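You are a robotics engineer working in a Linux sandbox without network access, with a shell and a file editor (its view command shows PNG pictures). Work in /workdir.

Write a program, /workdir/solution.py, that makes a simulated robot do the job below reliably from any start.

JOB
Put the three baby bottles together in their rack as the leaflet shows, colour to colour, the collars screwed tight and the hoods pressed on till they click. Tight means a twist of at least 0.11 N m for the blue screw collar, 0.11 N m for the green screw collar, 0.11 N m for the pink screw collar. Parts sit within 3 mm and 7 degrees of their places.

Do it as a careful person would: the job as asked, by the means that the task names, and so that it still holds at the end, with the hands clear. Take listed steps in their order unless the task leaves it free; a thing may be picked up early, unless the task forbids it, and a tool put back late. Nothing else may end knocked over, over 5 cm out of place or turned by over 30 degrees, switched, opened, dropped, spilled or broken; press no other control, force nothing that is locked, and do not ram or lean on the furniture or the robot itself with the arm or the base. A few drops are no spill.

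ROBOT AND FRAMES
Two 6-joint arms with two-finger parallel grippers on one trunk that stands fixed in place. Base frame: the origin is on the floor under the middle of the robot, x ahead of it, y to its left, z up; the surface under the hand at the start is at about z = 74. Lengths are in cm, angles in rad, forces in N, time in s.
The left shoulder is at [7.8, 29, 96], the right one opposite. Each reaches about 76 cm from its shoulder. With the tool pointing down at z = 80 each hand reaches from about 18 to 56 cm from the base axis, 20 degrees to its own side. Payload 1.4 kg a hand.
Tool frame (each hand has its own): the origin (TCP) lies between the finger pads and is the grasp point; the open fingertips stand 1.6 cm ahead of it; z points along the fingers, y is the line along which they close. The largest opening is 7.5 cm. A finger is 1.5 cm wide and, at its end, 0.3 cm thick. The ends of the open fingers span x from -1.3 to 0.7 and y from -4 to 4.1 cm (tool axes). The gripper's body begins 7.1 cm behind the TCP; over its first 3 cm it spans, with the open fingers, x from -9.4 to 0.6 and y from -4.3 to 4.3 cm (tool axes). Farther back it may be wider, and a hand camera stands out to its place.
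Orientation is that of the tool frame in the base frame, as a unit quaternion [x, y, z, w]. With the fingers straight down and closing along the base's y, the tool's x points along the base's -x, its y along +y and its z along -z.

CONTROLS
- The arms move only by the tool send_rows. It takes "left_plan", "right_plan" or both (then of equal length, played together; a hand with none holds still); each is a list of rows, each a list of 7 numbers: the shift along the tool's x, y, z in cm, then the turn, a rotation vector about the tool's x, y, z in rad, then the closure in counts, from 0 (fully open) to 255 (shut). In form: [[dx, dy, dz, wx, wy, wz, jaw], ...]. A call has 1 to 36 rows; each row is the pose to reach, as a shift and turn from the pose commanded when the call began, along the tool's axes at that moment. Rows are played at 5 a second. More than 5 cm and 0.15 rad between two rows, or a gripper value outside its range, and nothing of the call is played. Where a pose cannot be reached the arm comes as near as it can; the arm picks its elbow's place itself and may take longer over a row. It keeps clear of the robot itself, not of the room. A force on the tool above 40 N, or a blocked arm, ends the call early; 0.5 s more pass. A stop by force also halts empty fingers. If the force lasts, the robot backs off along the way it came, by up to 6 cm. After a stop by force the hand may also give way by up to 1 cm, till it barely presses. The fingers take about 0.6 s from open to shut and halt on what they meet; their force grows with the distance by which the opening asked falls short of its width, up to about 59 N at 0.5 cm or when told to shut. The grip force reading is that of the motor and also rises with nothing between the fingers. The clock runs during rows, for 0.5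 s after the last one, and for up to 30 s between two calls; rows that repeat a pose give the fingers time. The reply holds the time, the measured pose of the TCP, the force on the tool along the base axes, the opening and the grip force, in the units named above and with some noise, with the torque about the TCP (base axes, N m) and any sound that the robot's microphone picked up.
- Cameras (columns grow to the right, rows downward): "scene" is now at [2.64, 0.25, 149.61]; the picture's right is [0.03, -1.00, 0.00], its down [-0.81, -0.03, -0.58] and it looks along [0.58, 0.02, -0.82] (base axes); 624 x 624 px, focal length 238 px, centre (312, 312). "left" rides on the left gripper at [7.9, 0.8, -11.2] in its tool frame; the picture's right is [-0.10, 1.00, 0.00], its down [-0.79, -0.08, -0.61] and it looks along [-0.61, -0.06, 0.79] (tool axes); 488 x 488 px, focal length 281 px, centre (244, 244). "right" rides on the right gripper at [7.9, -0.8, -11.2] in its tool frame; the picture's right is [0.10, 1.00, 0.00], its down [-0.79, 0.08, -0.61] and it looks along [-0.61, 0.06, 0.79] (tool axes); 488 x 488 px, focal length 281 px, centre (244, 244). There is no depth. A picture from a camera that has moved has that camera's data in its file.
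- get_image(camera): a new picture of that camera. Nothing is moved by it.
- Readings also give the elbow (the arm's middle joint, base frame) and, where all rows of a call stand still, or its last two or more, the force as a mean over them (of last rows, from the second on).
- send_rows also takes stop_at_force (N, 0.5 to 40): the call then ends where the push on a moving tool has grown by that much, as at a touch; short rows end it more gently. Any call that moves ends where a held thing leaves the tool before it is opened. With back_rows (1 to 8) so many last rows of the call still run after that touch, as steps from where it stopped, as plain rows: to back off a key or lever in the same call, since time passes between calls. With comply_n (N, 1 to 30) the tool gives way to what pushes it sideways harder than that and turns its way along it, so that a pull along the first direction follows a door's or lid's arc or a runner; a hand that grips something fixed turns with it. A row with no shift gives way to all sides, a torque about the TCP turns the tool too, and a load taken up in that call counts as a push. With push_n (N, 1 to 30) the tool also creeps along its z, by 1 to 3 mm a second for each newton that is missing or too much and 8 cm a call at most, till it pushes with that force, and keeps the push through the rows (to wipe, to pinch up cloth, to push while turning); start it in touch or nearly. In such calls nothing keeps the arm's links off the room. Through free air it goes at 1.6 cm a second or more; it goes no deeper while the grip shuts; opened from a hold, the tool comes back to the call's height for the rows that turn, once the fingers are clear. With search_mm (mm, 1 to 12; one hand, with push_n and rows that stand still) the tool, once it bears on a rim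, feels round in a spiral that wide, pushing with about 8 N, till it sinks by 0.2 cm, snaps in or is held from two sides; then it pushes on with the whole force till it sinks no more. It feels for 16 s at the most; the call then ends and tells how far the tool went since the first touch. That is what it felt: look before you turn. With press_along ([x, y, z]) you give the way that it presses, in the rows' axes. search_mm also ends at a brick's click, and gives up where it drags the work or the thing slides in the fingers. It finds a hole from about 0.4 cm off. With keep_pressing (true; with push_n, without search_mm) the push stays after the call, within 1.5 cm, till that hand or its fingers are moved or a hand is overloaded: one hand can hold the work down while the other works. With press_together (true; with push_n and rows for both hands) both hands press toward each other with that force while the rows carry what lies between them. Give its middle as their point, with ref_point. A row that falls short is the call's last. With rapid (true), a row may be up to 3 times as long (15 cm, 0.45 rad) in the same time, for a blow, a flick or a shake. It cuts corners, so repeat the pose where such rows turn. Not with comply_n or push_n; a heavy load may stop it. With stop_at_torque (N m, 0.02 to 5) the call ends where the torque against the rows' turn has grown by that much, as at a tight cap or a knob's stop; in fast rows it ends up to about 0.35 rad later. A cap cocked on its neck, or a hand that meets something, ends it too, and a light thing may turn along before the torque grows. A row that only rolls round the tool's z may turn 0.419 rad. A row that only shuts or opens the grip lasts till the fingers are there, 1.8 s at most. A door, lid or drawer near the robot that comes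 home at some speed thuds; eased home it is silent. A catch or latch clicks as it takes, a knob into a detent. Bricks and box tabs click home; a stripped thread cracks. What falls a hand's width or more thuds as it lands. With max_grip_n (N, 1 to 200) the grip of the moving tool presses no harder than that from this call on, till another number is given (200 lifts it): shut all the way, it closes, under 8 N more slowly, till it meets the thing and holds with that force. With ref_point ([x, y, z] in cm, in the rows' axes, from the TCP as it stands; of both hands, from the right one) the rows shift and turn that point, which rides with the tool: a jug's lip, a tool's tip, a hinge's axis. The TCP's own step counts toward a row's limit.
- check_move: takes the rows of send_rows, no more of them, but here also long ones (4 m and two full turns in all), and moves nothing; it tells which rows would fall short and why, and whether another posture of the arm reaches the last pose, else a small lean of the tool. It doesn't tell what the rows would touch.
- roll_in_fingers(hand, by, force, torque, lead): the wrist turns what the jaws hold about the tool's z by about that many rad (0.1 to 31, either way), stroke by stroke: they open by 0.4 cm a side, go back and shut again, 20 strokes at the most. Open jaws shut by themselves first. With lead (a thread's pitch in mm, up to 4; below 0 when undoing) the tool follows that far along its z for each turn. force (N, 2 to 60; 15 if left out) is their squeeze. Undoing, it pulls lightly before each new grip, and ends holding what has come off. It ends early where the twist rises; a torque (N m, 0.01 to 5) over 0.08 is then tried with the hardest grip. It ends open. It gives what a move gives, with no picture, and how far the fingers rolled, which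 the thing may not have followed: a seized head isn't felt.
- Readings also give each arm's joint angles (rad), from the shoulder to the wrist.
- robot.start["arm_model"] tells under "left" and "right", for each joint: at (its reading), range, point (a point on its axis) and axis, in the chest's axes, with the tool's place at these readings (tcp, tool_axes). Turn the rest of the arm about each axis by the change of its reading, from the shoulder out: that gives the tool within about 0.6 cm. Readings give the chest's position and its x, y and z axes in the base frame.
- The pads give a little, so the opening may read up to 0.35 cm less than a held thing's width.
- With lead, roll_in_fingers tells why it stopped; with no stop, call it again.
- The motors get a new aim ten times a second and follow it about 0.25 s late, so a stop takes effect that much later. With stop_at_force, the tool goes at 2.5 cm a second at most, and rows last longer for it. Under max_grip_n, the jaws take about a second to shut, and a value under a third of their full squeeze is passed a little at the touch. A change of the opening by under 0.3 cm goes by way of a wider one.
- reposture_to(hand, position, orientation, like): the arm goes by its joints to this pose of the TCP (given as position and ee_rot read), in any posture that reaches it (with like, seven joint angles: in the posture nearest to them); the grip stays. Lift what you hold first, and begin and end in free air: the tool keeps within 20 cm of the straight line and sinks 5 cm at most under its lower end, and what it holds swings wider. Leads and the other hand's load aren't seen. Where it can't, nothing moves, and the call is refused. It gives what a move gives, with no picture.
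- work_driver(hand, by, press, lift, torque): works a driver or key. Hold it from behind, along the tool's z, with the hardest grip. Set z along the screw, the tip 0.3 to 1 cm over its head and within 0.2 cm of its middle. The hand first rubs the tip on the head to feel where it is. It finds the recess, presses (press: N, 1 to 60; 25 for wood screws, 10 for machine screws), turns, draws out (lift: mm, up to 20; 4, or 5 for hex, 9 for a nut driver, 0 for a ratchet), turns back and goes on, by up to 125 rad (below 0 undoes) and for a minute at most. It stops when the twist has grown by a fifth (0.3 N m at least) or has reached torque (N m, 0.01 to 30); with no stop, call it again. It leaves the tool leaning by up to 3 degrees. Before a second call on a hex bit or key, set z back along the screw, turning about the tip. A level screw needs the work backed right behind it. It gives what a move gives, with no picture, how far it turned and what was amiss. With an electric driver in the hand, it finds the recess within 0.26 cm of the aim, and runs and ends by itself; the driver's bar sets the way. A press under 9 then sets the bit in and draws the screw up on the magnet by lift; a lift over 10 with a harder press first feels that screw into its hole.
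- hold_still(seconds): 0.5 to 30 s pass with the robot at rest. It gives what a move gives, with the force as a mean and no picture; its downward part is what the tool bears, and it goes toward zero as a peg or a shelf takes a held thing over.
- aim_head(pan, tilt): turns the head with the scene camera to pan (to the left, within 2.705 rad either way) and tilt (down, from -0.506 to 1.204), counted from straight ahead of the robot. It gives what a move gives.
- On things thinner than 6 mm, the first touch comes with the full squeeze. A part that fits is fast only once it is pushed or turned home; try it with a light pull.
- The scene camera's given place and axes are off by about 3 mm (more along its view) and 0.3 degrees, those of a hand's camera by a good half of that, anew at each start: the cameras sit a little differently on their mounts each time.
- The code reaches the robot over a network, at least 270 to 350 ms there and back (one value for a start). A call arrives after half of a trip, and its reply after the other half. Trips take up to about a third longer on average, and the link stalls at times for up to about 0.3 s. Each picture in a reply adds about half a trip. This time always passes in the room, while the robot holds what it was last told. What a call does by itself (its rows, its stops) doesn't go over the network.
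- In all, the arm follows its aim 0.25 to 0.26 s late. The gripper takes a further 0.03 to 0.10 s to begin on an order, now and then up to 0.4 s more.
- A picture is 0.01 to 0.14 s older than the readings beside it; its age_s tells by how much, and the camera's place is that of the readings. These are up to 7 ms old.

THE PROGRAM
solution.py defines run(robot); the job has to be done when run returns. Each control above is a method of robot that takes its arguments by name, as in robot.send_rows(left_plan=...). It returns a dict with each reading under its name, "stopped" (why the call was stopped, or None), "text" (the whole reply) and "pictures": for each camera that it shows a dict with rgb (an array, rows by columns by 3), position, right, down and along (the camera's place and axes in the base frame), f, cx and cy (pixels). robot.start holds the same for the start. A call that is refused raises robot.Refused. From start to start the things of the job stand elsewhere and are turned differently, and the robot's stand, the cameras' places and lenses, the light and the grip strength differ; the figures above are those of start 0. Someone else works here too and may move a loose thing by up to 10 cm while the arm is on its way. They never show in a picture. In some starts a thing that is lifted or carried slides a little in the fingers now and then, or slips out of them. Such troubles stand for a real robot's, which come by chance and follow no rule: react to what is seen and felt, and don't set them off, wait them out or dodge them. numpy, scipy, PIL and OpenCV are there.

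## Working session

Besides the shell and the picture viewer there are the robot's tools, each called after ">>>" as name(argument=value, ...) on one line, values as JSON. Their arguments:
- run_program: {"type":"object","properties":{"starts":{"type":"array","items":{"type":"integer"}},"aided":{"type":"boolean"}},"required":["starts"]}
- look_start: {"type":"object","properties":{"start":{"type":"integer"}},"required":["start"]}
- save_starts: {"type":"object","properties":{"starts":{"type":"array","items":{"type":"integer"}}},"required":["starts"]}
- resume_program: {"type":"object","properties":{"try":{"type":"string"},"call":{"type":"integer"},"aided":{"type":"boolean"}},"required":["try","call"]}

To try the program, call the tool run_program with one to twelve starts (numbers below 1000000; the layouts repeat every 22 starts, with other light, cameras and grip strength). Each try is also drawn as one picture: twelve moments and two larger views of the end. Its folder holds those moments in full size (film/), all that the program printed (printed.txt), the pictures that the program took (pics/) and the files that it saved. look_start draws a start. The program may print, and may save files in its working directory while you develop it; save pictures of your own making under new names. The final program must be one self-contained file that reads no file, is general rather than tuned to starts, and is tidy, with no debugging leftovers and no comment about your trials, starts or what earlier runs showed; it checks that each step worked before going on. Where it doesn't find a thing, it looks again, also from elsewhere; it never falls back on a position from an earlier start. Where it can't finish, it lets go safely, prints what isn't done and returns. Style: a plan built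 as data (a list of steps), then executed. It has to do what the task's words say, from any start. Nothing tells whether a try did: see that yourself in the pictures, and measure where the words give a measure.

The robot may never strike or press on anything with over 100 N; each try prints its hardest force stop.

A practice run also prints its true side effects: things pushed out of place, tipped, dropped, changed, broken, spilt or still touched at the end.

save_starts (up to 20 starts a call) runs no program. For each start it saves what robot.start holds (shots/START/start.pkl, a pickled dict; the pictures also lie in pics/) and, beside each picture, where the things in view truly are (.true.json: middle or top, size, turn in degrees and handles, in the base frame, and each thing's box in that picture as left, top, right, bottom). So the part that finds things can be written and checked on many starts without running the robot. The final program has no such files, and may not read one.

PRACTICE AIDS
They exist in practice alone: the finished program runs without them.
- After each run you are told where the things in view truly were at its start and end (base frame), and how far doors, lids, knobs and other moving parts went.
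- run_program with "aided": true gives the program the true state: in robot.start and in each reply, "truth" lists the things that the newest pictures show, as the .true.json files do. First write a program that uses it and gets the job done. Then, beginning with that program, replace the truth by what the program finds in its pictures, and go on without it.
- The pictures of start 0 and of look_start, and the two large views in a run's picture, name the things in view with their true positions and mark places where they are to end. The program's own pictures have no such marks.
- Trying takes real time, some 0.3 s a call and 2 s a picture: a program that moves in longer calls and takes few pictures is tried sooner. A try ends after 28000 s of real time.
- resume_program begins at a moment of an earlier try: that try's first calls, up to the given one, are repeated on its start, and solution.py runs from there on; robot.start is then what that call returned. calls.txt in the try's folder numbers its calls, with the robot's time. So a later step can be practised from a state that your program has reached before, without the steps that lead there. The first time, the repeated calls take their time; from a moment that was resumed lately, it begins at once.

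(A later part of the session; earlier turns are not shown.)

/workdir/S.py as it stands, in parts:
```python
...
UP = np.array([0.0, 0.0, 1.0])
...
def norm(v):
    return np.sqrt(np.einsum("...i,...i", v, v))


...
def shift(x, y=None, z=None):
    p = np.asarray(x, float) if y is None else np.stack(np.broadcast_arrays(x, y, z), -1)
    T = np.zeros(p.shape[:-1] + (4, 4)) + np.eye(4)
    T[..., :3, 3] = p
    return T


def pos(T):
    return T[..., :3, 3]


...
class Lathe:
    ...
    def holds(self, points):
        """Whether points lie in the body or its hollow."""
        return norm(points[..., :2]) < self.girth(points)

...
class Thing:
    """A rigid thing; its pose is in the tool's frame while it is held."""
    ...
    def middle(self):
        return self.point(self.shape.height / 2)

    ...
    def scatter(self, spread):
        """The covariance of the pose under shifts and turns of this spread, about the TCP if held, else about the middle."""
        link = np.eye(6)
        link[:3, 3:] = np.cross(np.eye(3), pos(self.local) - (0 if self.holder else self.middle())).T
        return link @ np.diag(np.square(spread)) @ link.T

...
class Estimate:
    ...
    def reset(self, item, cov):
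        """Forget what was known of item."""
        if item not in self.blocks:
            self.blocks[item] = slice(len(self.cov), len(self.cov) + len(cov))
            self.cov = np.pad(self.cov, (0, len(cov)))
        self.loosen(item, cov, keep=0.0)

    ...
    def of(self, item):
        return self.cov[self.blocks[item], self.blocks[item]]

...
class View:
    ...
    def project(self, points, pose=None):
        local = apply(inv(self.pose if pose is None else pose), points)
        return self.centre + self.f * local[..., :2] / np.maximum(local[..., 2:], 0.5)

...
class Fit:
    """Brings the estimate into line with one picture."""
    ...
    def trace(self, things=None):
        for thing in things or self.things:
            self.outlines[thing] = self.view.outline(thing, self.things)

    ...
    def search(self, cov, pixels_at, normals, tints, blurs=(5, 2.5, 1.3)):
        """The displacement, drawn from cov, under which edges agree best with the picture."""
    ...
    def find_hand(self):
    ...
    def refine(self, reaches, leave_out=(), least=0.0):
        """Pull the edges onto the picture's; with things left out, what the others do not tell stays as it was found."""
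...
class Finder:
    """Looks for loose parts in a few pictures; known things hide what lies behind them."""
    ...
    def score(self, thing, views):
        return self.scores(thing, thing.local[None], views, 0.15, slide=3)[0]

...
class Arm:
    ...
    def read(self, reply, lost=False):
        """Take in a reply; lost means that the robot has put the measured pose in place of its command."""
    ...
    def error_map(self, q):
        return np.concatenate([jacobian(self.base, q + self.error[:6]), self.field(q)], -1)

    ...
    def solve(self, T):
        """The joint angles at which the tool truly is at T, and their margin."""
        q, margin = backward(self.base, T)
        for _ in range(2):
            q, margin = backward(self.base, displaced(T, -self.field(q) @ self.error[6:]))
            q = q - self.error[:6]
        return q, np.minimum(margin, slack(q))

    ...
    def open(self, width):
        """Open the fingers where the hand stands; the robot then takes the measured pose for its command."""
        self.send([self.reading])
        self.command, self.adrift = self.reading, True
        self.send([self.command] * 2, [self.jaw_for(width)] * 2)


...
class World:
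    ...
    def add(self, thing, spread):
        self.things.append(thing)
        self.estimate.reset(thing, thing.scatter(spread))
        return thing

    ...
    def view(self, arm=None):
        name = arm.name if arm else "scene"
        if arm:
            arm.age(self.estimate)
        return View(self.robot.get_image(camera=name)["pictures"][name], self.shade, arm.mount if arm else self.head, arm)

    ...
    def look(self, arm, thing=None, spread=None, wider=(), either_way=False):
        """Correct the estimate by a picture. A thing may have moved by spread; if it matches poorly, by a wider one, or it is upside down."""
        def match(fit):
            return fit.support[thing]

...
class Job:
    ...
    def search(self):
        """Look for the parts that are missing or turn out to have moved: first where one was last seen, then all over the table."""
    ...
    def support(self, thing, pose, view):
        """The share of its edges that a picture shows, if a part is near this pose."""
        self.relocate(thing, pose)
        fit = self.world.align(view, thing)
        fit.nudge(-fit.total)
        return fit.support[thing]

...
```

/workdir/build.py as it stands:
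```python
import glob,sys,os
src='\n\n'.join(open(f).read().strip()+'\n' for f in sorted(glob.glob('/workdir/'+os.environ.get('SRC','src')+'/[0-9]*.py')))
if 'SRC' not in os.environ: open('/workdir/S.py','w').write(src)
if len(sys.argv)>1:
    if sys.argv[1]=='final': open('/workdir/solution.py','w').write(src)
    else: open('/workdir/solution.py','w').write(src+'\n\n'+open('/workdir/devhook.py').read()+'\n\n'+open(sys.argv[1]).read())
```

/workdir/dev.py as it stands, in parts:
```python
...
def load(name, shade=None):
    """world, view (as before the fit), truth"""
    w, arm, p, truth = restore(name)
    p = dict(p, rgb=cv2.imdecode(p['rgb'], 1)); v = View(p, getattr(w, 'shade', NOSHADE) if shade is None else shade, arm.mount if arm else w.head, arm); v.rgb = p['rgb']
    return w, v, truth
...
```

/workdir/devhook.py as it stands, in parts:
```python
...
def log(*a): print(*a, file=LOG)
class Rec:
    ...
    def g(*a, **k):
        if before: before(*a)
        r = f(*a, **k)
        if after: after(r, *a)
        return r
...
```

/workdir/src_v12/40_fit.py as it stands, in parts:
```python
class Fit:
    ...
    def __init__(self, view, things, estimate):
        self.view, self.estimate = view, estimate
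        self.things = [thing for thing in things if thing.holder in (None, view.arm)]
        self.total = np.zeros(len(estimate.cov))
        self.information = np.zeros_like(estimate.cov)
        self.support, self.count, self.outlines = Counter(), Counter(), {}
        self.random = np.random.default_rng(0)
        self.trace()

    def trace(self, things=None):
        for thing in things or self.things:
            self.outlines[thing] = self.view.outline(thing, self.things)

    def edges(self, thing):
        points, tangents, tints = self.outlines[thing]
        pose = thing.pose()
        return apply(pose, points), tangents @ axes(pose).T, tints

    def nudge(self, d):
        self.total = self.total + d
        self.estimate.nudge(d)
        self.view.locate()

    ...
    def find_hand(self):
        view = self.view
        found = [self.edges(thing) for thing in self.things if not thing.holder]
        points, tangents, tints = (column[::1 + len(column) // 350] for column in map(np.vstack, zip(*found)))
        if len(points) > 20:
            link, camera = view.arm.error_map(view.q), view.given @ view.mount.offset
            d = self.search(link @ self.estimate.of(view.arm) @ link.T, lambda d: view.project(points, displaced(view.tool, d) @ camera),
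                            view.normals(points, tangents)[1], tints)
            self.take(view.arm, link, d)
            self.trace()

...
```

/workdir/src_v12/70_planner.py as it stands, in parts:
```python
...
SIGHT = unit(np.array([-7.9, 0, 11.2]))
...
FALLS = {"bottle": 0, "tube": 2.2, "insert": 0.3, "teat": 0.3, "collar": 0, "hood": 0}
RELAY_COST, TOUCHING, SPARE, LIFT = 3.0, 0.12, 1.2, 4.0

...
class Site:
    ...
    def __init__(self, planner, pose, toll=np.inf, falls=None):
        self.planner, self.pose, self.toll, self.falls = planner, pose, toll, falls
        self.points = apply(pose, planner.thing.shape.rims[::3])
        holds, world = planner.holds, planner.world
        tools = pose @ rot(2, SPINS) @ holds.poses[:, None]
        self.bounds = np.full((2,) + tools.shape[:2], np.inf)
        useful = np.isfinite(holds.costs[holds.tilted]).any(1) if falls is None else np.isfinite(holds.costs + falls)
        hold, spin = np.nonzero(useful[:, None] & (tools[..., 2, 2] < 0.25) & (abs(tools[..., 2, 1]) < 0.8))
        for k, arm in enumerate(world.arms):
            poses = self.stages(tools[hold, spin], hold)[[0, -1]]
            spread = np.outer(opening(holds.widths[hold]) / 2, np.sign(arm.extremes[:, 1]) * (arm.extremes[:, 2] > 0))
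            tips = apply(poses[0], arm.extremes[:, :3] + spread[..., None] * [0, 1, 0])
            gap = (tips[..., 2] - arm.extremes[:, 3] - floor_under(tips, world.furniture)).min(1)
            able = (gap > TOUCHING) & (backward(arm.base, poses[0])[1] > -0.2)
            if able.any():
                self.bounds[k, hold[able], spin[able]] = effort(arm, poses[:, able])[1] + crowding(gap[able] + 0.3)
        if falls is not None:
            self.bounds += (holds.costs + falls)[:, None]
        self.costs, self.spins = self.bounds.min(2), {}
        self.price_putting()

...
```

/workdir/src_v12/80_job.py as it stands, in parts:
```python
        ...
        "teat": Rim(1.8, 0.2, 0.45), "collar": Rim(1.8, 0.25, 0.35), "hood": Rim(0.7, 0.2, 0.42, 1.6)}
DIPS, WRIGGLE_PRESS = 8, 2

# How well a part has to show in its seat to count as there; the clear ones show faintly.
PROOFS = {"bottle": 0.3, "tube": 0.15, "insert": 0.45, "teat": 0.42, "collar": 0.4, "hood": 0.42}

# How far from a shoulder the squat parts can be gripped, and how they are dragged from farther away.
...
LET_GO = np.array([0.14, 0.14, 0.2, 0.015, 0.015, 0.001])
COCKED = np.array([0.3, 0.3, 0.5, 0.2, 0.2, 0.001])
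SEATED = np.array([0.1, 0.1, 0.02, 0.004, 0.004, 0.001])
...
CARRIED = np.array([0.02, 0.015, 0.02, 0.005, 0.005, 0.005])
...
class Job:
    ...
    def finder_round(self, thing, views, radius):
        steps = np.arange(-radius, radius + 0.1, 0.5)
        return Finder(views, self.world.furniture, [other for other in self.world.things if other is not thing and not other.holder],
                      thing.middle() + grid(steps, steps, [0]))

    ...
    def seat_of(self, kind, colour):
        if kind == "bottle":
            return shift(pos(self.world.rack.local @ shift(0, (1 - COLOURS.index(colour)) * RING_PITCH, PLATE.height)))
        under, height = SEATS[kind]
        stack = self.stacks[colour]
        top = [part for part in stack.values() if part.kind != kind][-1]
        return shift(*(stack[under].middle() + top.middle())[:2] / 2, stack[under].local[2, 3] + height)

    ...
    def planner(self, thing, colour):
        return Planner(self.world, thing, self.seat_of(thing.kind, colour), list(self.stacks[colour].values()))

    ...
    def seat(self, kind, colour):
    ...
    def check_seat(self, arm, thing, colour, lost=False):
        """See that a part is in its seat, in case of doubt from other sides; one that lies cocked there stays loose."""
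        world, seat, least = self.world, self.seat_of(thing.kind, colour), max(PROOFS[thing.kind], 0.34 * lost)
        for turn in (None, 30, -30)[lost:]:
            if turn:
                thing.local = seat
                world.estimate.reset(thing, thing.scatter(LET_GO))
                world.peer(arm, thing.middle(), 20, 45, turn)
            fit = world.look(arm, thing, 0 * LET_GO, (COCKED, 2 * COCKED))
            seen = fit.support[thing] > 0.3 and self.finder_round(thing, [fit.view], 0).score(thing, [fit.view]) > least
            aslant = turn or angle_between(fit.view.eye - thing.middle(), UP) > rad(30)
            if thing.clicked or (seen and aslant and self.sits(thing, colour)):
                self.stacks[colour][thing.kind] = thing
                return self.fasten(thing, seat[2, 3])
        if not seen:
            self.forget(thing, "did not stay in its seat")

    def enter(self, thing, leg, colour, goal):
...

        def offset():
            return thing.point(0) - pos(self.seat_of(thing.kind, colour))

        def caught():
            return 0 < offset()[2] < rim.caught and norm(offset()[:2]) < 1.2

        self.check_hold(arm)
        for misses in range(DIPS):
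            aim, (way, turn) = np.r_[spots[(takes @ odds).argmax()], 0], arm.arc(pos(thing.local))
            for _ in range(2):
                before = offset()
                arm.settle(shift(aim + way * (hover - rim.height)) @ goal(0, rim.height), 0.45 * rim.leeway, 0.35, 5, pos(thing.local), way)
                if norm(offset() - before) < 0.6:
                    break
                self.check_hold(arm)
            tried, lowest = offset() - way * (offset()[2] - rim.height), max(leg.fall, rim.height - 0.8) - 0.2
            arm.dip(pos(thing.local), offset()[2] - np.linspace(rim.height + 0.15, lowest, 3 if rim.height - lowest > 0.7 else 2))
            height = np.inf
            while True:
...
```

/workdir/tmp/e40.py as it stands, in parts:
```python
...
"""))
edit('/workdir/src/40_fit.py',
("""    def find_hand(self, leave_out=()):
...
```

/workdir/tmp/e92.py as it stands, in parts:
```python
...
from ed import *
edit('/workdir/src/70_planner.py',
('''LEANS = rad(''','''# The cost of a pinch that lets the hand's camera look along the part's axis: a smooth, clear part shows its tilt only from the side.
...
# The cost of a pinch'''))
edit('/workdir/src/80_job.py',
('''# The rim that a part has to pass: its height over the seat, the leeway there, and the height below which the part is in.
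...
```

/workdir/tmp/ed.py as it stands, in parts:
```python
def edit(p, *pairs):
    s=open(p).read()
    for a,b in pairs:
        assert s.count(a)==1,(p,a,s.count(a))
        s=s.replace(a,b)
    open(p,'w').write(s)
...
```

```bash
cd /workdir; cat > tmp/st2.py <<'EOF'
import re,glob,collections,numpy as np
np.set_printoptions(precision=2,suppress=True,linewidth=200)
R=collections.defaultdict(list); Q=collections.defaultdict(list); D=collections.defaultdict(list); O=collections.defaultdict(list)
for f in sorted(glob.glob('runs/06[56]*/log.txt')):
    if '267' in f or '252' in f: continue
    L=open(f).read().split('\n'); step=None
    for i,l in enumerate(L):
        if l.startswith('STEP'): step=l.split()[1]
        if 'second guess arm' in l and 'TAKEN' in l: print(f[14:17],step,l.strip(),[m[:90] for m in L[i:i+4] if 'LOOK' in m][:1])
        if (g:=re.search(r'#(\d+) LOOK q=(\S+) n=(\d+) . dp \[([^\]]*)\]',l)) and step!='survey':
            d=sum(float(x)**2 for x in g[4].split())**.5
            if d>.85: print('  jump',f[14:17],l[:110])
        if l.startswith('SET_IN'):
            k=re.search(r'(\w+) \[',l)[1]; s=z=None; ent=False; looks=0; q=None
            for m in L[i+1:]:
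                if re.match('STEP|SET_|PICK|TROUB',m): break
                if 'ENTER' in m: ent=True; Q[k].append(q)
                if g:=re.search(r'LOOK q=(\S+) .*?'+k+r':.*? s(\S+?)n(\d+)',m): q=float(g[1]); s=float(g[2]); looks+=ent
                if ent and (g:=re.search(r'sits True .*?\[([^\]]*)\]',m)): R[k].append((s,float(g[1].split()[2]),looks))
for k,v in R.items():
    v=np.array(v); print(k,len(v),'support',np.sort(v[:,0])[:6],'z',np.sort(v[:,1])[[0,1,2,3,4,-2,-1]],'side looks',(v[:,2]>1).sum(),np.sort(v[v[:,2]>1,0])[:4],'q at release',np.sort(Q[k])[:4])
EOF
python3 tmp/st2.py | cut -c1-220 | head -50
```

```text
243 seat second guess arm 0.49 -> 0.87 TAKEN ['  #45 LOOK q=0.87 n=1006 l dp [-0.17  0.3  -0.34] dw [0.5 0.7 0.1] blue bottle:[-0.    0. ']
243 screw second guess arm 0.69 -> 0.85 TAKEN ['  #610 LOOK q=0.85 n=694 r dp [ 0.17 -0.04 -0.04] dw [0.5 0.5 0.6] pink collar:[-0.01 -0. ']
244 seat second guess arm 0.57 -> 0.79 TAKEN ['  #327 LOOK q=0.79 n=1091 r dp [-0.09 -0.01 -0.49] dw [-0.3  0.3  0.1] teat:[ 0.01 -0.   -']
244 seat second guess arm 0.61 -> 0.80 TAKEN ['  #329 LOOK q=0.80 n=1072 r dp [ 0.21 -0.23  0.36] dw [ 0.2 -0.3 -0.3] teat:[ 0.  0. -0.]/']
247 survey second guess arm 0.42 -> 0.82 TAKEN ['  #30 LOOK q=0.82 n=427 r dp [-0.79 -0.09 -1.16] dw [0.3 3.  0.2] ']
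247 seat second guess arm 0.61 -> 0.96 TAKEN ['  #37 LOOK q=0.96 n=273 l dp [ 0.09 -0.02 -0.24] dw [ 0.   0.7 -0. ] blue bottle:[-0.01 -0']
247 seat second guess arm 0.49 -> 0.85 TAKEN ['  #103 LOOK q=0.85 n=710 l dp [-0.03  0.07 -0.44] dw [ 0.2  0.3 -0. ] pink bottle:[ 0.01  ']
247 seat second guess arm 0.68 -> 0.88 TAKEN ['  #192 LOOK q=0.88 n=460 r dp [-0.04 -0.2  -0.83] dw [-0.2 -0.4  0.7] tube:[-0.    0.    0']
  jump 247   #192 LOOK q=0.88 n=460 r dp [-0.04 -0.2  -0.83] dw [-0.2 -0.4  0.7] tube:[-0.    0.    0.01]/0d s0.96n142 
247 seat second guess arm 0.54 -> 1.00 TAKEN ['  #696 LOOK q=1.00 n=107 r dp [ 0.09 -0.7  -0.25] dw [ 0.7 -0.3 -0.5] green hood:[-0.04  0']
247 seat second guess arm 0.42 -> 0.97 TAKEN ['  #699 LOOK q=0.97 n=102 r dp [-0.2   0.16  0.78] dw [ 0.3 -0.5 -0.2] green hood:[ 0.02 -0']
247 seat second guess arm 0.46 -> 0.98 TAKEN ['  #713 LOOK q=0.98 n=97 r dp [-0.12 -0.14 -0.33] dw [ 0.5  0.1 -0.2] green hood:[-0.  0.  ']
247 seat second guess arm 0.64 -> 0.86 TAKEN ['  #729 LOOK q=0.86 n=161 r dp [-0.12  0.16  0.34] dw [-1.1 -1.8  0.5] green hood:[-0.06 -0']
248 survey second guess arm 0.63 -> 0.78 TAKEN ['  #13 LOOK q=0.78 n=277 l dp [-0.31  1.24  0.21] dw [-0.6 -0.5 -0.1] ']
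260 seat second guess arm 0.55 -> 0.74 TAKEN ['  #87 LOOK q=0.74 n=357 l dp [-0.16 -0.26  0.06] dw [-0.1 -0.6 -1.4] pink bottle:[ 0.   -0']
260 screw second guess arm 0.47 -> 0.75 TAKEN ['  #497 LOOK q=0.75 n=1084 l dp [0.01 0.14 0.4 ] dw [-0.4  0.   0.4] green collar:[-0.02  0']
261 survey second guess arm 0.62 -> 0.77 TAKEN ['  #13 LOOK q=0.77 n=270 l dp [-0.26  0.71  0.03] dw [-0.8 -0.4 -0.2] ']
261 seat second guess arm 0.67 -> 0.83 TAKEN ['  #70 LOOK q=0.83 n=887 l dp [-0.2   0.02 -0.25] dw [0.2 0.3 0.1] blue bottle:[-0. -0.  0.']
261 seat second guess arm 0.49 -> 0.70 TAKEN ['  #248 LOOK q=0.70 n=128 l dp [ 0.02 -0.12 -0.24] dw [-0.2  0.   0.1] insert:[0. 0. 0.]/0d']
261 seat second guess arm 0.56 -> 0.74 TAKEN ['  #254 LOOK q=0.74 n=160 l dp [-0.08  0.01 -0.08] dw [ 0.2 -0.2 -0. ] insert:[ 0.01  0.   ']
261 screw second guess arm 0.63 -> 0.78 TAKEN ['  #614 LOOK q=0.78 n=1165 l dp [-0.09  0.08 -0.15] dw [0.1 0.4 0.4] green collar:[ 0.   -0']
264 survey second guess arm 0.54 -> 0.75 TAKEN ['  #13 LOOK q=0.75 n=306 l dp [ 0.05 -0.98 -0.31] dw [-1.1  0.1  0.5] ']
  jump 264   #35 LOOK q=0.81 n=531 l dp [ 0.39 -0.8   0.1 ] dw [-1.  -0.1  0.2] blue bottle:[-0.02  0.22  0.  ]/0d s0.77n
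264 seat second guess arm 0.67 -> 0.80 TAKEN ['  #37 LOOK q=0.80 n=590 l dp [-0.11 -0.25  0.2 ] dw [-0.   0.2  0.3] blue bottle:[-0.06  0']
264 screw second guess arm 0.69 -> 0.85 TAKEN ['  #580 LOOK q=0.85 n=723 r dp [-0.26  0.02  0.01] dw [-0.1  0.1  0.3] pink collar:[ 0.01 -']
264 seat second guess arm 0.18 -> 0.98 TAKEN ['  #697 LOOK q=0.98 n=79 r dp [-0.56  0.12 -1.25] dw [ 1.2  1.4 -0.1] pink hood:[ 0.01 -0. ']
  jump 264   #697 LOOK q=0.98 n=79 r dp [-0.56  0.12 -1.25] dw [ 1.2  1.4 -0.1] pink hood:[ 0.01 -0.   -0.  ]/1d s0.97n79
264 seat second guess arm 0.49 -> 0.99 TAKEN ['  #704 LOOK q=0.99 n=93 r dp [ 0.06 -0.05  1.05] dw [-0.  -1.3 -0.2] pink hood:[-0.99  0.2']
  jump 264   #704 LOOK q=0.99 n=93 r dp [ 0.06 -0.05  1.05] dw [-0.  -1.3 -0.2] pink hood:[-0.99  0.23 -0.  ]/0d s0.99n93
271 seat second guess arm 0.43 -> 0.84 TAKEN ['  #443 LOOK q=0.84 n=210 r dp [-0.05  0.12 -0.15] dw [-0.2 -0.2  0.1] green collar:[ 0. -0']
271 seat second guess arm 0.61 -> 0.86 TAKEN ['  #455 LOOK q=0.86 n=248 r dp [ 0.12 -0.14  0.04] dw [ 0.3 -0.3 -0.3] green collar:[-0.01 ']
272 screw second guess arm 0.51 -> 0.79 TAKEN ['  #600 LOOK q=0.79 n=657 r dp [-0.24 -0.03 -0.07] dw [-0.8  0.6 -0.1] pink collar:[ 0.03 -']
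272 screw second guess arm 0.59 -> 0.83 TAKEN ['  #652 LOOK q=0.83 n=660 r dp [-0.09 -0.1  -0.  ] dw [-0.2  0.6  0.1] pink collar:[-0.02 -']
  jump 272   #675 LOOK q=0.78 n=422 r dp [-0.81  0.21  0.18] dw [-0.8 -0.4 -0.4] blue hood:[-0.    0.    0.01]/0d s0.96n1
274 seat second guess arm 0.54 -> 0.67 TAKEN ['  #365 LOOK q=0.67 n=793 r dp [ 0.02 -0.1   0.05] dw [-0.2 -0.5  0.1] blue collar:[ 0.01 -']
  jump 275   #35 LOOK q=0.78 n=559 l dp [-0.62 -0.04 -0.69] dw [-0.2  1.2  0.2] green collar:[ 0.34 -0.03  0.  ]/0d s0.88
275 seat second guess arm 0.62 -> 0.88 TAKEN ['  #39 LOOK q=0.88 n=274 l dp [ 0.4  -0.02  0.55] dw [ 0.  -0.6 -0.2] ']
275 seat second guess arm 0.37 -> 0.79 TAKEN ['  #43 LOOK q=0.79 n=293 l dp [0.19 0.22 0.04] dw [0.  0.8 0.1] blue bottle:[-0.02 -0.   -0']
276 seat second guess arm 0.62 -> 0.82 TAKEN ['  #93 LOOK q=0.82 n=755 l dp [-0.    0.23 -0.04] dw [ 0.5 -0.4  0.5] green bottle:[ 0.   -']
  jump 277   #130 LOOK q=0.62 n=337 l dp [0.11 0.81 0.37] dw [ 0.4 -0.3 -0.1] tube:[-0.08 -0.06 -0.26]/3d s0.81n155 
277 seat second guess arm 0.62 -> 0.76 TAKEN ['  #213 LOOK q=0.76 n=346 l dp [-0.05  0.19 -0.39] dw [-0.9 -0.7  0.2] tube:[-0.03 -0.01  0']
277 seat second guess arm 0.67 -> 0.82 TAKEN ['  #263 LOOK q=0.82 n=153 r dp [-0.64 -0.16 -0.28] dw [ 0.5 -0.3 -0.5] insert:[-0.02  0.   ']
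277 seat second guess arm 0.57 -> 0.83 TAKEN ['  #697 LOOK q=0.83 n=226 r dp [ 0.47 -0.95 -0.23] dw [-0.3 -1.1 -0.8] green hood:[-0.1  -0']
  jump 277   #697 LOOK q=0.83 n=226 r dp [ 0.47 -0.95 -0.23] dw [-0.3 -1.1 -0.8] green hood:[-0.1  -0.28  0.  ]/1d s0.86n
277 seat second guess arm 0.50 -> 0.68 TAKEN ['  #699 LOOK q=0.68 n=245 r dp [ 0.3   0.01 -0.09] dw [-0.1 -0.6 -0.7] green hood:[0. 0. 0.']
279 seat second guess arm 0.67 -> 0.90 TAKEN ['  #138 LOOK q=0.90 n=864 l dp [ 0.11  0.26 -0.17] dw [0.5 0.2 0.2] pink bottle:[-0.01  0. ']
279 seat second guess arm 0.56 -> 0.88 TAKEN ['  #282 LOOK q=0.88 n=1187 l dp [-0.19  0.11 -0.48] dw [ 0.5  0.6 -0. ] insert:[ 0. -0.  0.']
279 seat second guess arm 0.53 -> 0.84 TAKEN ['  #408 LOOK q=0.84 n=775 r dp [-0.63  0.11 -0.81] dw [-0.9  0.5  0.3] blue collar:[-0.13 -']
  jump 279   #408 LOOK q=0.84 n=775 r dp [-0.63  0.11 -0.81] dw [-0.9  0.5  0.3] blue collar:[-0.13 -0.01  0.06]/6d s0.90
279 seat second guess arm 0.54 -> 0.87 TAKEN ['  #410 LOOK q=0.87 n=872 r dp [0.4  0.1  0.65] dw [ 0.5 -1.2  0. ] blue collar:[ 0.01 -0. ']
```

```bash
cd /workdir; python3 tmp/st2.py | cut -c1-220 | tail -6; python3 build.py; cd tmp; cat > t267.py <<'EOF'
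from dev import *
for run,n in (('066_start267',131),('066_start267',133),('066_start277',126),('066_start277',128),('066_start277',130),('065_start264',153),('065_start243',153)):
    f=f'/workdir/runs/{run}/snap/{n:04d}.pkl'
    if not os.path.exists(f): continue
    w,v,_=load(f); arm=v.arm; L=arm.error_map(v.q); C=L@w.estimate.of(arm)@L.T
    print(run,n,'sigma',np.sqrt(np.diag(C))[:3],np.degrees(np.sqrt(np.diag(C))[3:]))
    fit=Fit(v,w.things,w.estimate)
    def show(tag):
        d=L@fit.total[w.estimate.blocks[arm]]; print('  ',tag,d[:3],np.degrees(d[3:]),'maha',round(float(np.sqrt(d@np.linalg.solve(C,d))),1),{str(t):(round(fit.support[t],2),len(fit.outlines[t][0])) for t in fit.things if len(fit.outlines[t][0])})
    show('start'); fit.find_hand(); show('hand'); fit.refine((4,3),leave_out=[arm.held]); show('r1'); fit.refine((3,3)); show('r2'); fit.trace(); fit.refine((2,2),least=.3); show('r3')
EOF
python3 t267.py 2>&1 | sed 's/np.float64//g' | cut -c1-250 | head -40
```

```text
bottle 54 support [0.53 0.58 0.61 0.62 0.64 0.64] z [-0.15 -0.14 -0.13 -0.11 -0.1   0.09  0.1 ] side looks 12 [0.74 0.77 0.79 0.8 ] q at release [0.66 0.68 0.69 0.71]
tube 54 support [0.74 0.78 0.81 0.82 0.84 0.84] z [-0.65 -0.58 -0.41 -0.39  0.02  0.33  0.36] side looks 18 [0.87 0.88 0.89 0.9 ] q at release [0.57 0.63 0.65 0.68]
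insert 54 support [0.77 0.79 0.85 0.88 0.88 0.88] z [-0.11 -0.09 -0.09 -0.08 -0.08  0.13  0.14] side looks 1 [0.97] q at release [0.69 0.71 0.74 0.75]
teat 54 support [0.76 0.82 0.83 0.84 0.85 0.85] z [-0.11 -0.11 -0.1  -0.1  -0.09  0.15  0.19] side looks 3 [0.88 0.92 0.96] q at release [0.6  0.66 0.67 0.69]
collar 54 support [0.82 0.85 0.85 0.86 0.86 0.87] z [-0.07 -0.06 -0.06 -0.05 -0.05  0.07  0.07] side looks 0 [] q at release [0.64 0.66 0.67 0.67]
hood 37 support [0.58 0.78 0.85 0.9  0.92 0.93] z [0.01 0.02 0.04 0.04 0.05 0.17 0.21] side looks 1 [0.58] q at release [0.5  0.51 0.58 0.6 ]
066_start267 131 sigma [0.63 0.58 0.59] [0.52 0.79 0.62]
   start [0. 0. 0.] [0. 0. 0.] maha 0.0 {'green bottle': (0, 40), 'pink bottle': (0, 30), 'tube': (0, 212)}
   hand [ 1.34  0.61 -1.43] [-0.11  0.13  0.67] maha 3.5 {'blue bottle': (0, 72), 'green bottle': (0, 43), 'pink bottle': (0, 30), 'teat': (0, 3), 'tube': (0, 212)}
   r1 [ 1.38  0.5  -1.45] [-0.22 -0.04  0.54] maha 3.5 {'blue bottle': ((0.36), 72), 'green bottle': ((0.6), 43), 'pink bottle': ((0.6), 30), 'teat': (0, 3), 'tube': (0, 212)}
   r2 [ 1.42  0.29 -1.46] [-0.22 -0.13  0.41] maha 3.4 {'blue bottle': ((0.36), 72), 'green bottle': ((0.65), 43), 'pink bottle': ((0.53), 30), 'teat': (0, 3), 'tube': ((0.76), 212)}
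   r3 [ 1.41  0.28 -1.45] [-0.19 -0.13  0.42] maha 3.4 {'blue bottle': ((0.43), 69), 'green bottle': ((0.7), 40), 'pink bottle': ((0.55), 31), 'teat': (0, 3), 'tube': ((0.76), 211)}
066_start267 133 sigma [0.17 0.47 0.14] [0.36 0.52 0.44]
   start [0. 0. 0.] [0. 0. 0.] maha 0.0 {'blue hood': (0, 2), 'green bottle': (0, 30), 'pink bottle': (0, 37), 'tube': (0, 210)}
   hand [-0.21 -0.61  0.07] [ 0.18  0.27 -0.53] maha 3.0 {'blue hood': (0, 2), 'green bottle': (0, 31), 'pink bottle': (0, 39), 'tube': (0, 210)}
   r1 [-0.2  -0.68  0.08] [ 0.25  0.35 -0.47] maha 3.1 {'blue hood': (0, 2), 'green bottle': ((0.55), 31), 'pink bottle': ((0.59), 39), 'tube': (0, 210)}
   r2 [-0.18 -0.66  0.03] [ 0.06  0.38 -0.2 ] maha 2.5 {'blue hood': (0, 2), 'green bottle': ((0.61), 31), 'pink bottle': ((0.59), 39), 'tube': ((0.72), 210)}
   r3 [-0.15 -0.44  0.04] [ 0.04  0.22 -0.23] maha 1.9 {'blue hood': (0, 2), 'green bottle': ((0.4), 20), 'pink bottle': ((0.61), 38), 'tube': ((0.71), 211)}
066_start277 126 sigma [0.44 0.41 0.41] [0.5  0.6  0.54]
   start [0. 0. 0.] [0. 0. 0.] maha 0.0 {'pink bottle': (0, 25), 'tube': (0, 205)}
   hand [-0.51  0.55  0.15] [-0.11  0.67 -0.2 ] maha 2.1 {'pink bottle': (0, 32), 'tube': (0, 205)}
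   r1 [-0.59  0.52  0.23] [-0.03  0.64 -0.26] maha 2.2 {'pink bottle': ((0.69), 32), 'tube': (0, 205)}
   r2 [-0.44 -0.05  0.13] [-0.12  0.09 -0.32] maha 1.2 {'pink bottle': ((0.91), 32), 'tube': ((0.7), 205)}
   r3 [-0.44 -0.06  0.12] [-0.15  0.08 -0.32] maha 1.2 {'pink bottle': ((0.9), 21), 'tube': ((0.69), 205)}
066_start277 128 sigma [0.25 0.4  0.21] [0.45 0.56 0.5 ]
   start [0. 0. 0.] [0. 0. 0.] maha 0.0 {'pink bottle': (0, 32), 'tube': (0, 205)}
   hand [-0.28  0.26 -0.54] [-0.39  0.15  0.58] maha 3.2 {'green bottle': (0, 43), 'pink bottle': (0, 29), 'tube': (0, 205)}
   r1 [-0.21  0.28 -0.49] [-0.23  0.31  0.41] maha 3.0 {'green bottle': ((0.58), 43), 'pink bottle': ((0.83), 29), 'tube': (0, 205)}
   r2 [-0.04  0.04 -0.48] [-0.2   0.12 -0.13] maha 2.6 {'green bottle': ((0.6), 43), 'pink bottle': ((0.79), 29), 'tube': ((0.72), 205)}
   r3 [-0.07 -0.01 -0.47] [-0.21 -0.06 -0.15] maha 2.5 {'green bottle': ((0.66), 35), 'pink bottle': ((0.9), 29), 'tube': ((0.75), 204)}
066_start277 130 sigma [0.19 0.39 0.12] [0.35 0.49 0.49]
   start [0. 0. 0.] [0. 0. 0.] maha 0.0 {'board': (0, 3), 'blue hood': (0, 10), 'pink hood': (0, 17), 'blue bottle': (0, 122), 'green bottle': (0, 19), 'pink bottle': (0, 12), 'teat': (0, 16), 'tube': (0, 147)}
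   hand [0.08 0.96 0.41] [ 0.5   0.09 -0.04] maha 4.0 {'board': (0, 5), 'blue hood': (0, 12), 'pink hood': (0, 18), 'blue bottle': (0, 112), 'green bottle': (0, 17), 'pink bottle': (0, 10), 'teat': (0, 14), 'tube': (0, 157)}
   r1 [0.1  0.92 0.39] [ 0.58  0.07 -0.1 ] maha 3.9 {'board': (0, 5), 'blue hood': ((1.0), 12), 'pink hood': ((0.67), 18), 'blue bottle': ((0.76), 112), 'green bottle': ((0.53), 17), 'pink bottle': ((0.0), 10), 'teat': ((0.43), 14), 'tube': (0, 157)}
   r2 [0.1  0.87 0.38] [ 0.5  -0.13 -0.14] maha 3.7 {'board': (0, 5), 'blue hood': ((1.0), 12), 'pink hood': ((0.61), 18), 'blue bottle': ((0.74), 112), 'green bottle': ((0.59), 17), 'pink bottle': ((0.3), 10), 'teat': ((0.43), 14), 'tube': ((0.73), 
   r3 [0.11 0.82 0.37] [ 0.42 -0.24 -0.15] maha 3.6 {'board': (0, 5), 'blue hood': ((1.0), 13), 'pink hood': ((0.61), 18), 'blue bottle': ((0.61), 113), 'green bottle': ((0.56), 16), 'pink bottle': ((0.36), 11), 'teat': ((0.45), 11), 'tube': ((0.71),
065_start243 153 sigma [0.24 0.24 0.23] [0.58 0.51 0.54]
   start [0. 0. 0.] [0. 0. 0.] maha 0.0 {'green bottle': (0, 24), 'pink bottle': (0, 54), 'tube': (0, 17)}
   hand [-0.15 -0.27  0.09] [-1.35  0.6   0.52] maha 3.1 {'green bottle': (0, 16), 'pink bottle': (0, 52), 'tube': (0, 26)}
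   r1 [-0.33 -0.21  0.05] [-1.31  0.2   0.53] maha 3.0 {'green bottle': ((0.69), 16), 'pink bottle': ((0.81), 52), 'tube': ((0.85), 26)}
   r2 [-0.28 -0.06  0.01] [-1.29 -0.09 -0.2 ] maha 2.6 {'green bottle': ((0.56), 16), 'pink bottle': ((0.87), 52), 'tube': ((0.81), 26)}
   r3 [-0.24 -0.07  0.01] [-1.26 -0.11 -0.23] maha 2.5 {'green bottle': ((0.42), 19), 'pink bottle': ((0.92), 50), 'tube': ((0.81), 26)}
```

```bash
cd /workdir; cat > tmp/e94.py <<'EOF'
from ed import edit
edit('/workdir/src/40_fit.py',
('''        self.trace()

    def trace(self''','''        self.trace()
        # A mere strip of the scene along the picture's border would mislead.
        if (abs(view.project(self.scenery()[0]) - view.centre).max(1) < 0.44 * view.size).sum() < 20:
            self.things = [thing for thing in self.things if thing.holder]

    def trace(self'''),
('''    def nudge(self, d):
        self.total = self.total + d''','''    def scenery(self):
        """The edges of all that is not held."""
        return np.hsplit(np.vstack([np.zeros((0, 8))] + [np.hstack(self.edges(thing)) for thing in self.things if not thing.holder]), [3, 6])

    def nudge(self, d):
        self.total = self.total + d'''),
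('''        found = [self.edges(thing) for thing in self.things if not thing.holder]
        points, tangents, tints = (column[::1 + len(column) // 350] for column in map(np.vstack, zip(*found)))
''','''        points, tangents, tints = (column[::1 + len(column) // 350] for column in self.scenery())
'''))
edit('/workdir/src/70_planner.py',
('''RELAY_COST, TOUCHING''','''
# The cost of a hold whose camera looks upward, so that a long part would be brought over its seat unseen.
BLIND_COSTS = {"tube": 3.0}
RELAY_COST, TOUCHING'''),
('''            self.bounds += (holds.costs + falls)[:, None]
''','''            blind = BLIND_COSTS.get(planner.thing.kind, 0) * (holds.poses[:, 2, :3] @ SIGHT > 0.44)
            self.bounds += (holds.costs + falls + blind)[:, None]
'''))
edit('/workdir/src/80_job.py',
('''DIPS, WRIGGLE_PRESS = 8, 2
''','''DIPS, WRIGGLE_PRESS, ASTRAY = 8, 2, 2.0
'''),
('''# How well a part has to show in its seat to count as there; the clear ones show faintly.
PROOFS = {"bottle": 0.3, "tube": 0.15, "insert": 0.45, "teat": 0.42, "collar": 0.4, "hood": 0.42}
''','''# How well a part has to show in its seat to count as there: the share of its edges, and their score; the clear ones show faintly.
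PROOFS = {"bottle": (0.3, 0.3), "tube": (0.72, 0.15), "insert": (0.3, 0.45), "teat": (0.3, 0.42), "collar": (0.3, 0.4), "hood": (0.3, 0.42)}
'''),
('''        world, seat, least = self.world, self.seat_of(thing.kind, colour), max(PROOFS[thing.kind], 0.34 * lost)
''','''        world, seat, (share, score) = self.world, self.seat_of(thing.kind, colour), PROOFS[thing.kind]
'''),
('''            seen = fit.support[thing] > 0.3 and self.finder_round(thing, [fit.view], 0).score(thing, [fit.view]) > least
''','''            seen = (fit.support[thing] > share and thing.middle()[2] > seat[2, 3] + thing.shape.height / 2 - 0.27
                    and self.finder_round(thing, [fit.view], 0).score(thing, [fit.view]) > max(score, 0.34 * lost))
'''),
('''        for misses in range(DIPS):
''','''        for misses in range(DIPS):
            if norm(offset()[:2]) > ASTRAY:
                break
'''))
EOF
cd tmp; python3 e94.py; cd ..; python3 build.py; cd tmp
cat > tph.py <<'EOF'
from dev import *
import re
def probe(f,t,seat):
    w.view=lambda a:v
    t.local=seat; w.estimate.reset(t,t.scatter(LET_GO))
    fit=w.look(v.arm,t,0*LET_GO,(COCKED,2*COCKED)); F=Finder([v],w.furniture,[o for o in w.things if o is not t and not o.holder],t.middle()[None])
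    return f's{fit.support[t]:.2f}n{fit.count[t]} z{t.middle()[2]-seat[2,3]-4.46:.2f} c{F.score(t,[v]):.2f}'
for d in sorted(glob.glob('/workdir/runs/06[56]*'))[int(sys.argv[1])::2]:
    L=open(d+'/log.txt').read().split('\n'); out=[]
    for l in L:
        if g:=re.search(r'#(\d+) LOOK',l): n=int(g[1])
        if g:=re.match(r'   sits True (\w+ )?(bottle|tube) \[.*\] t[\d.]+$',l):
            w,v,_=load(f'{d}/snap/{n:04d}.pkl')
            if g[2]=='bottle':
                b=[t for t in w.things if t.kind=='bottle' and t.colour==g[1].strip()][0]
                t=w.add(Thing('tube',np.eye(4)),LET_GO); out.append('NEG '+probe(d,t,shift(pos(b.local)+2*UP)))
            else:
                t=max((t for t in w.things if t.kind=='tube' and not t.seated),key=lambda t:t.middle()[2]); b=min((o for o in w.things if o.kind=='bottle'),key=lambda o:norm(o.middle()-t.middle()))
                out.append('POS '+probe(d,t,shift(pos(b.local)+2*UP)))
    print(d[-3:],*out,sep='|',flush=True)
EOF
(python3 tph.py 0 > a.txt 2>&1 & python3 tph.py 1 > b.txt 2>&1; wait); sort -n a.txt b.txt | cut -c1-220
```

```text
243|NEG s0.58n134 z-0.23 c0.25|NEG s0.52n113 z-0.44 c0.22|NEG s0.52n141 z-0.01 c0.25|POS s0.96n90 z0.21 c0.41|POS s0.80n101 z0.24 c0.54|POS s0.98n82 z0.04 c0.42
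244|NEG s0.44n138 z-0.12 c0.22|NEG s0.40n134 z-0.20 c0.18|NEG s0.55n120 z-0.34 c0.17|POS s0.99n94 z0.14 c0.33|POS s0.92n103 z0.14 c0.45|POS s0.88n80 z0.09 c0.49
247|NEG s0.80n55 z-0.46 c0.21|NEG s0.61n125 z-0.21 c0.27|NEG s0.76n106 z-0.73 c0.25|POS s1.00n87 z0.06 c0.43|POS s0.99n77 z0.06 c0.50|POS s0.92n93 z0.05 c0.46
248|NEG s0.84n75 z-0.25 c0.23|NEG s0.90n30 z-0.75 c0.30|NEG s0.53n132 z-0.16 c0.26|POS s0.90n93 z0.15 c0.38|POS s0.99n96 z0.07 c0.41|POS s0.93n133 z0.08 c0.36
252|NEG s0.45n137 z-0.09 c0.24|NEG s0.82n40 z-0.67 c0.22|NEG s0.59n139 z-0.18 c0.26|POS s0.96n100 z0.17 c0.45|POS s1.00n90 z0.25 c0.43|POS s0.94n104 z0.08 c0.45
256|NEG s0.80n71 z-0.68 c0.22|NEG s0.57n128 z-0.33 c0.19|NEG s0.55n20 z-0.33 c0.08|POS s0.93n104 z0.13 c0.45|POS s1.00n85 z0.05 c0.45|POS s0.89n101 z0.12 c0.43
258|NEG s0.71n66 z-0.60 c0.26|NEG s0.52n134 z-0.14 c0.27|NEG s0.49n136 z-0.16 c0.28|POS s1.00n89 z0.13 c0.33|POS s0.94n104 z0.10 c0.45|POS s0.97n102 z0.13 c0.42
260|NEG s0.50n131 z-0.14 c0.32|NEG s0.47n124 z-0.16 c0.24|NEG s0.55n114 z-0.46 c0.24|POS s0.94n96 z0.18 c0.44|POS s0.96n82 z0.02 c0.38|POS s0.91n122 z0.02 c0.32
261|NEG s0.67n46 z-0.09 c0.15|NEG s0.48n134 z-0.22 c0.27|NEG s0.43n124 z-0.38 c0.26|POS s0.92n100 z0.10 c0.43|POS s0.96n76 z0.02 c0.49|POS s0.97n103 z0.06 c0.45
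264|NEG s0.37n129 z-0.08 c0.23|NEG s0.70n89 z-0.80 c0.28|NEG s0.52n135 z-0.07 c0.24|POS s0.91n81 z0.28 c0.35|POS s0.83n99 z0.23 c0.47|POS s0.99n88 z0.16 c0.40
267|NEG s0.53n136 z-0.18 c0.23|NEG s0.50n140 z-0.13 c0.27|NEG s0.40n136 z-0.12 c0.24|POS s0.71n84 z-0.27 c0.28|POS s0.75n53 z-0.35 c0.26|POS s1.00n93 z0.16 c0.38
268|NEG s0.86n7 z-1.10 c0.28|NEG s0.64n33 z-0.48 c0.20|NEG s0.69n72 z-0.68 c0.25|POS s0.92n107 z0.17 c0.38|POS s0.98n103 z0.23 c0.35|POS s0.95n103 z0.09 c0.35
271|NEG s0.32n116 z-0.06 c0.22|NEG s0.65n85 z-0.90 c0.31|NEG s0.54n113 z-0.39 c0.19|POS s1.00n87 z0.20 c0.48|POS s0.87n90 z0.03 c0.41|POS s1.00n87 z0.19 c0.35
272|NEG s0.59n32 z-0.36 c0.11|NEG s0.57n131 z-0.25 c0.20|NEG s0.54n135 z-0.21 c0.23|POS s0.97n95 z0.13 c0.47|POS s0.98n109 z0.15 c0.49|POS s1.00n81 z0.02 c0.38
273|NEG s0.59n17 z-1.13 c0.25|NEG s0.62n105 z-0.65 c0.27|NEG s0.65n40 z-0.07 c0.23|POS s0.97n66 z-0.40 c0.26|POS s0.95n92 z0.27 c0.37|POS s0.90n96 z0.11 c0.44
274|NEG s0.47n139 z-0.23 c0.23|NEG s0.67n76 z-0.65 c0.20|NEG s0.51n140 z-0.12 c0.29|POS s0.93n103 z0.16 c0.44|POS s0.98n95 z0.21 c0.39|POS s0.88n104 z0.19 c0.45
275|NEG s0.22n18 z-0.00 c0.16|NEG s0.55n120 z-0.33 c0.21|NEG s0.65n114 z-0.38 c0.22|POS s0.94n100 z0.10 c0.45|POS s0.96n91 z0.11 c0.46|POS s0.95n74 z0.07 c0.52
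276|NEG s0.73n22 z-0.95 c0.28|NEG s0.76n100 z-0.85 c0.25|NEG s0.88n8 z-0.80 c0.23|POS s1.00n85 z0.28 c0.33|POS s0.96n90 z0.16 c0.47|POS s0.89n63 z-0.39 c0.33
277|NEG s0.52n124 z-0.07 c0.27|NEG s0.53n140 z0.00 c0.23|NEG s0.35n137 z-0.08 c0.29|POS s0.73n116 z0.36 c0.39|POS s0.96n90 z0.05 c0.34|POS s0.89n72 z-0.66 c0.31
279|NEG s0.51n130 z-0.14 c0.26|NEG s0.83n24 z-0.93 c0.34|NEG s0.81n16 z-1.25 c0.22|POS s0.96n103 z0.16 c0.35|POS s0.97n104 z0.17 c0.37|POS s0.96n125 z0.08 c0.45
```

```bash
cd /workdir; sed -i 's/"tube": (0.72, 0.15)/"tube": (0.72, 0.29)/' src/80_job.py; python3 build.py; cd tmp
cat > tph2.py <<'EOF'
from dev import *
import re,collections
NEXT={'tube':('insert',8.07),'insert':('teat',-.1),'teat':('collar',-.67),'collar':('hood',1.95)}
R=collections.defaultdict(list)
def probe(t,seat):
    w.view=lambda a:v
    t.local=seat; w.estimate.reset(t,t.scatter(LET_GO))
    fit=w.look(v.arm,t,0*LET_GO,(COCKED,2*COCKED)); F=Finder([v],w.furniture,[o for o in w.things if o is not t and not o.holder],t.middle()[None])
    return fit.support[t],fit.count[t],t.middle()[2]-seat[2,3]-t.shape.height/2,F.score(t,[v])
for d in sorted(glob.glob('/workdir/runs/06[56]*'))[int(sys.argv[1])::2]:
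    if d[-3:] in ('252','267'): continue
    for l in open(d+'/log.txt').read().split('\n'):
        if g:=re.search(r'#(\d+) LOOK',l): n=int(g[1])
        if g:=re.match(r'   sits True (\w+ )?(tube|insert|teat|collar|hood) \[.*\] t[\d.]+$',l):
            for neg in (0,1):
                if (neg and g[2]=='hood') or (not neg and g[2]=='tube'): continue
                w,v,_=load(f'{d}/snap/{n:04d}.pkl')
                t=max((t for t in w.things if t.kind==g[2] and not t.seated),key=lambda t:t.middle()[2])
                if neg:
                    k,h=NEXT[g[2]]; b=min((o for o in w.things if o.kind=='bottle'),key=lambda o:norm(o.middle()-t.middle()))
                    w.estimate.reset(t,t.scatter(SEATED))
                    R[k,1].append(probe(w.add(Thing(k,np.eye(4),b.colour if k in('collar','hood') else None),LET_GO),shift(pos(t.local)+h*UP)))
                else: R[g[2],0].append(probe(t,t.local))
pickle.dump(dict(R),open(f'ph{sys.argv[1]}.pkl','wb'))
EOF
(python3 tph2.py 0 & python3 tph2.py 1; wait) 2>&1 | tail; python3 - <<'EOF'
from dev import *
A,B=[pickle.load(open(f'ph{k}.pkl','rb')) for k in (0,1)]
for key in sorted(A):
    v=np.array(A[key]+B[key]); sh,sc=PROOFS[key[0]]; ok=(v[:,0]>sh)&(v[:,2]>-.27)&(v[:,3]>sc); u=v[v[:,2]>-.27]
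    print(key,len(v),'pass',ok.sum(),'support',np.percentile(u[:,0],[0,5,50,95,100]),'score',np.percentile(u[:,3],[0,5,50,95,100]))
    if key[1]: print(v[ok][:6])
EOF
cat > tstrip.py <<'EOF'
from dev import *
import re
for d in sorted(glob.glob('/workdir/runs/06[56]*'))[int(sys.argv[1])::2]:
    out=[]
    for l in open(d+'/log.txt'):
        if l.startswith(('SET_','PICK','STEP','DRAW')): ctx=' '.join(l.split()[:2])+(re.search(r' lean \S+',l) or [''])[0]
        if (g:=re.search(r'#(\d+) LOOK q=(\S+) n=(\d+) . dp',l)) and int(g[3])<450:
            w,v,_=load(f'{d}/snap/{int(g[1]):04d}.pkl'); f=Fit(v,w.things,w.estimate)
            if len(f.things)<3:
                w.view=lambda a:v; r=w.look(v.arm,v.held,CARRIED); out.append(f'#{g[1]} {ctx} q{g[2]} s{r.support[v.held]:.2f}')
    print(d[-3:],*out,sep=' | ',flush=True)
EOF
(python3 tstrip.py 0 > a.txt 2>&1 & python3 tstrip.py 1 > b.txt 2>&1; wait); sort -n a.txt b.txt | cut -c1-240
```

```text
('collar', 0) 54 pass 54 support [0.82 0.85 0.94 0.99 0.99] score [0.57 0.61 0.71 0.74 0.76]
('collar', 1) 54 pass 0 support [0.23 0.25 0.49 0.57 0.59] score [0.   0.1  0.23 0.28 0.28]
[]
('hood', 0) 37 pass 37 support [0.6  0.83 0.96 0.98 0.98] score [0.56 0.57 0.65 0.69 0.7 ]
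('hood', 1) 54 pass 0 support [0.23 0.27 0.42 0.56 0.58] score [0.06 0.07 0.11 0.13 0.14]
[]
('insert', 0) 54 pass 54 support [0.77 0.87 0.95 0.98 0.98] score [0.58 0.67 0.78 0.82 0.83]
('insert', 1) 54 pass 0 support [0.41 0.42 0.59 0.88 0.94] score [0.05 0.09 0.15 0.27 0.3 ]
[]
('teat', 0) 54 pass 54 support [0.76 0.84 0.91 0.97 0.98] score [0.59 0.65 0.73 0.77 0.78]
('teat', 1) 54 pass 0 support [0.23 0.26 0.45 0.55 0.58] score [0.15 0.16 0.19 0.23 0.24]
[]
243 | #153 SET_IN tube lean 89 q0.80 s0.86 | #155 SET_IN tube lean 89 q0.87 s0.86 | #336 PICK teat lean 54 q1.00 s0.93
244 | #195 SET_IN tube lean 90 q1.00 s0.87 | #197 SET_IN tube lean 90 q1.00 s0.83 | #714 PICK green lean 54 q1.00 s0.99
247 | #42 PICK blue lean 72 q1.00 s0.95 | #94 PICK pink lean 54 q0.94 s0.94 | #145 SET_IN tube lean 89 q0.91 s0.40 | #147 SET_IN tube lean 82 q0.83 s0.91
248 | #145 SET_IN tube lean 78 q0.86 s0.93 | #404 PICK blue lean 48 q1.00 s0.93
252 | #258 PICK insert lean 24 q1.00 s0.97 | #336 PICK teat lean 24 q1.00 s0.92 | #392 PICK blue lean 24 q1.00 s0.88 | #799 STEP seat q1.00 s1.00 | #901 STEP seat q1.00 s1.00
256 | #67 PICK green lean 36 q1.00 s0.77 | #210 PICK insert lean 18 q1.00 s0.92 | #634 PICK blue lean 54 q1.00 s0.99
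258 | #223 PICK insert lean 36 q1.00 s0.93 | #681 PICK pink lean 42 q1.00 s1.00
260 | #93 PICK pink lean 36 q0.94 s0.76 | #700 PICK green lean 48 q1.00 s0.98
261 | #258 PICK insert lean 54 q1.00 s0.98 | #740 PICK blue lean 54 q1.00 s0.99
264 | #69 PICK green lean 60 q1.00 s0.76 | #154 SET_IN tube lean 84 q0.75 s0.84 | #713 PICK pink lean 54 q1.00 s0.98
267 | #131 SET_IN tube lean 85 q0.56 s0.77 | #133 SET_IN tube lean 85 q0.54 s0.76
268 | #96 PICK pink lean 42 q1.00 s0.76 | #251 PICK insert lean 12 q1.00 s0.89 | #385 PICK blue lean 36 q1.00 s0.85
271
272
273 | #41 PICK blue lean 66 q1.00 s0.83 | #202 PICK insert lean 36 q1.00 s0.97
274 | #225 PICK insert lean 24 q1.00 s0.84 | #305 PICK teat lean 24 q1.00 s0.93 | #354 PICK blue lean 24 q1.00 s0.81
275 | #49 PICK blue lean 126 q1.00 s0.64 | #204 SET_IN tube lean 90 q1.00 s0.89 | #206 SET_IN tube lean 90 q1.00 s0.88 | #234 PICK insert lean 144 q0.88 s0.68 | #440 PICK green lean 36 q1.00 s0.62
276 | #89 PICK green lean 57 q1.00 s0.84 | #115 PICK pink lean 78 q1.00 s0.70 | #203 SET_IN tube lean 78 q0.81 s0.82 | #650 PICK green lean 54 q1.00 s0.99
277 | #126 SET_IN tube lean 89 q0.90 s0.66 | #128 SET_IN tube lean 89 q0.81 s0.69
279 | #91 PICK green lean 138 q1.00 s0.95 | #353 PICK teat lean 48 q1.00 s0.96 | #431 PICK green lean 48 q1.00 s0.94
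```

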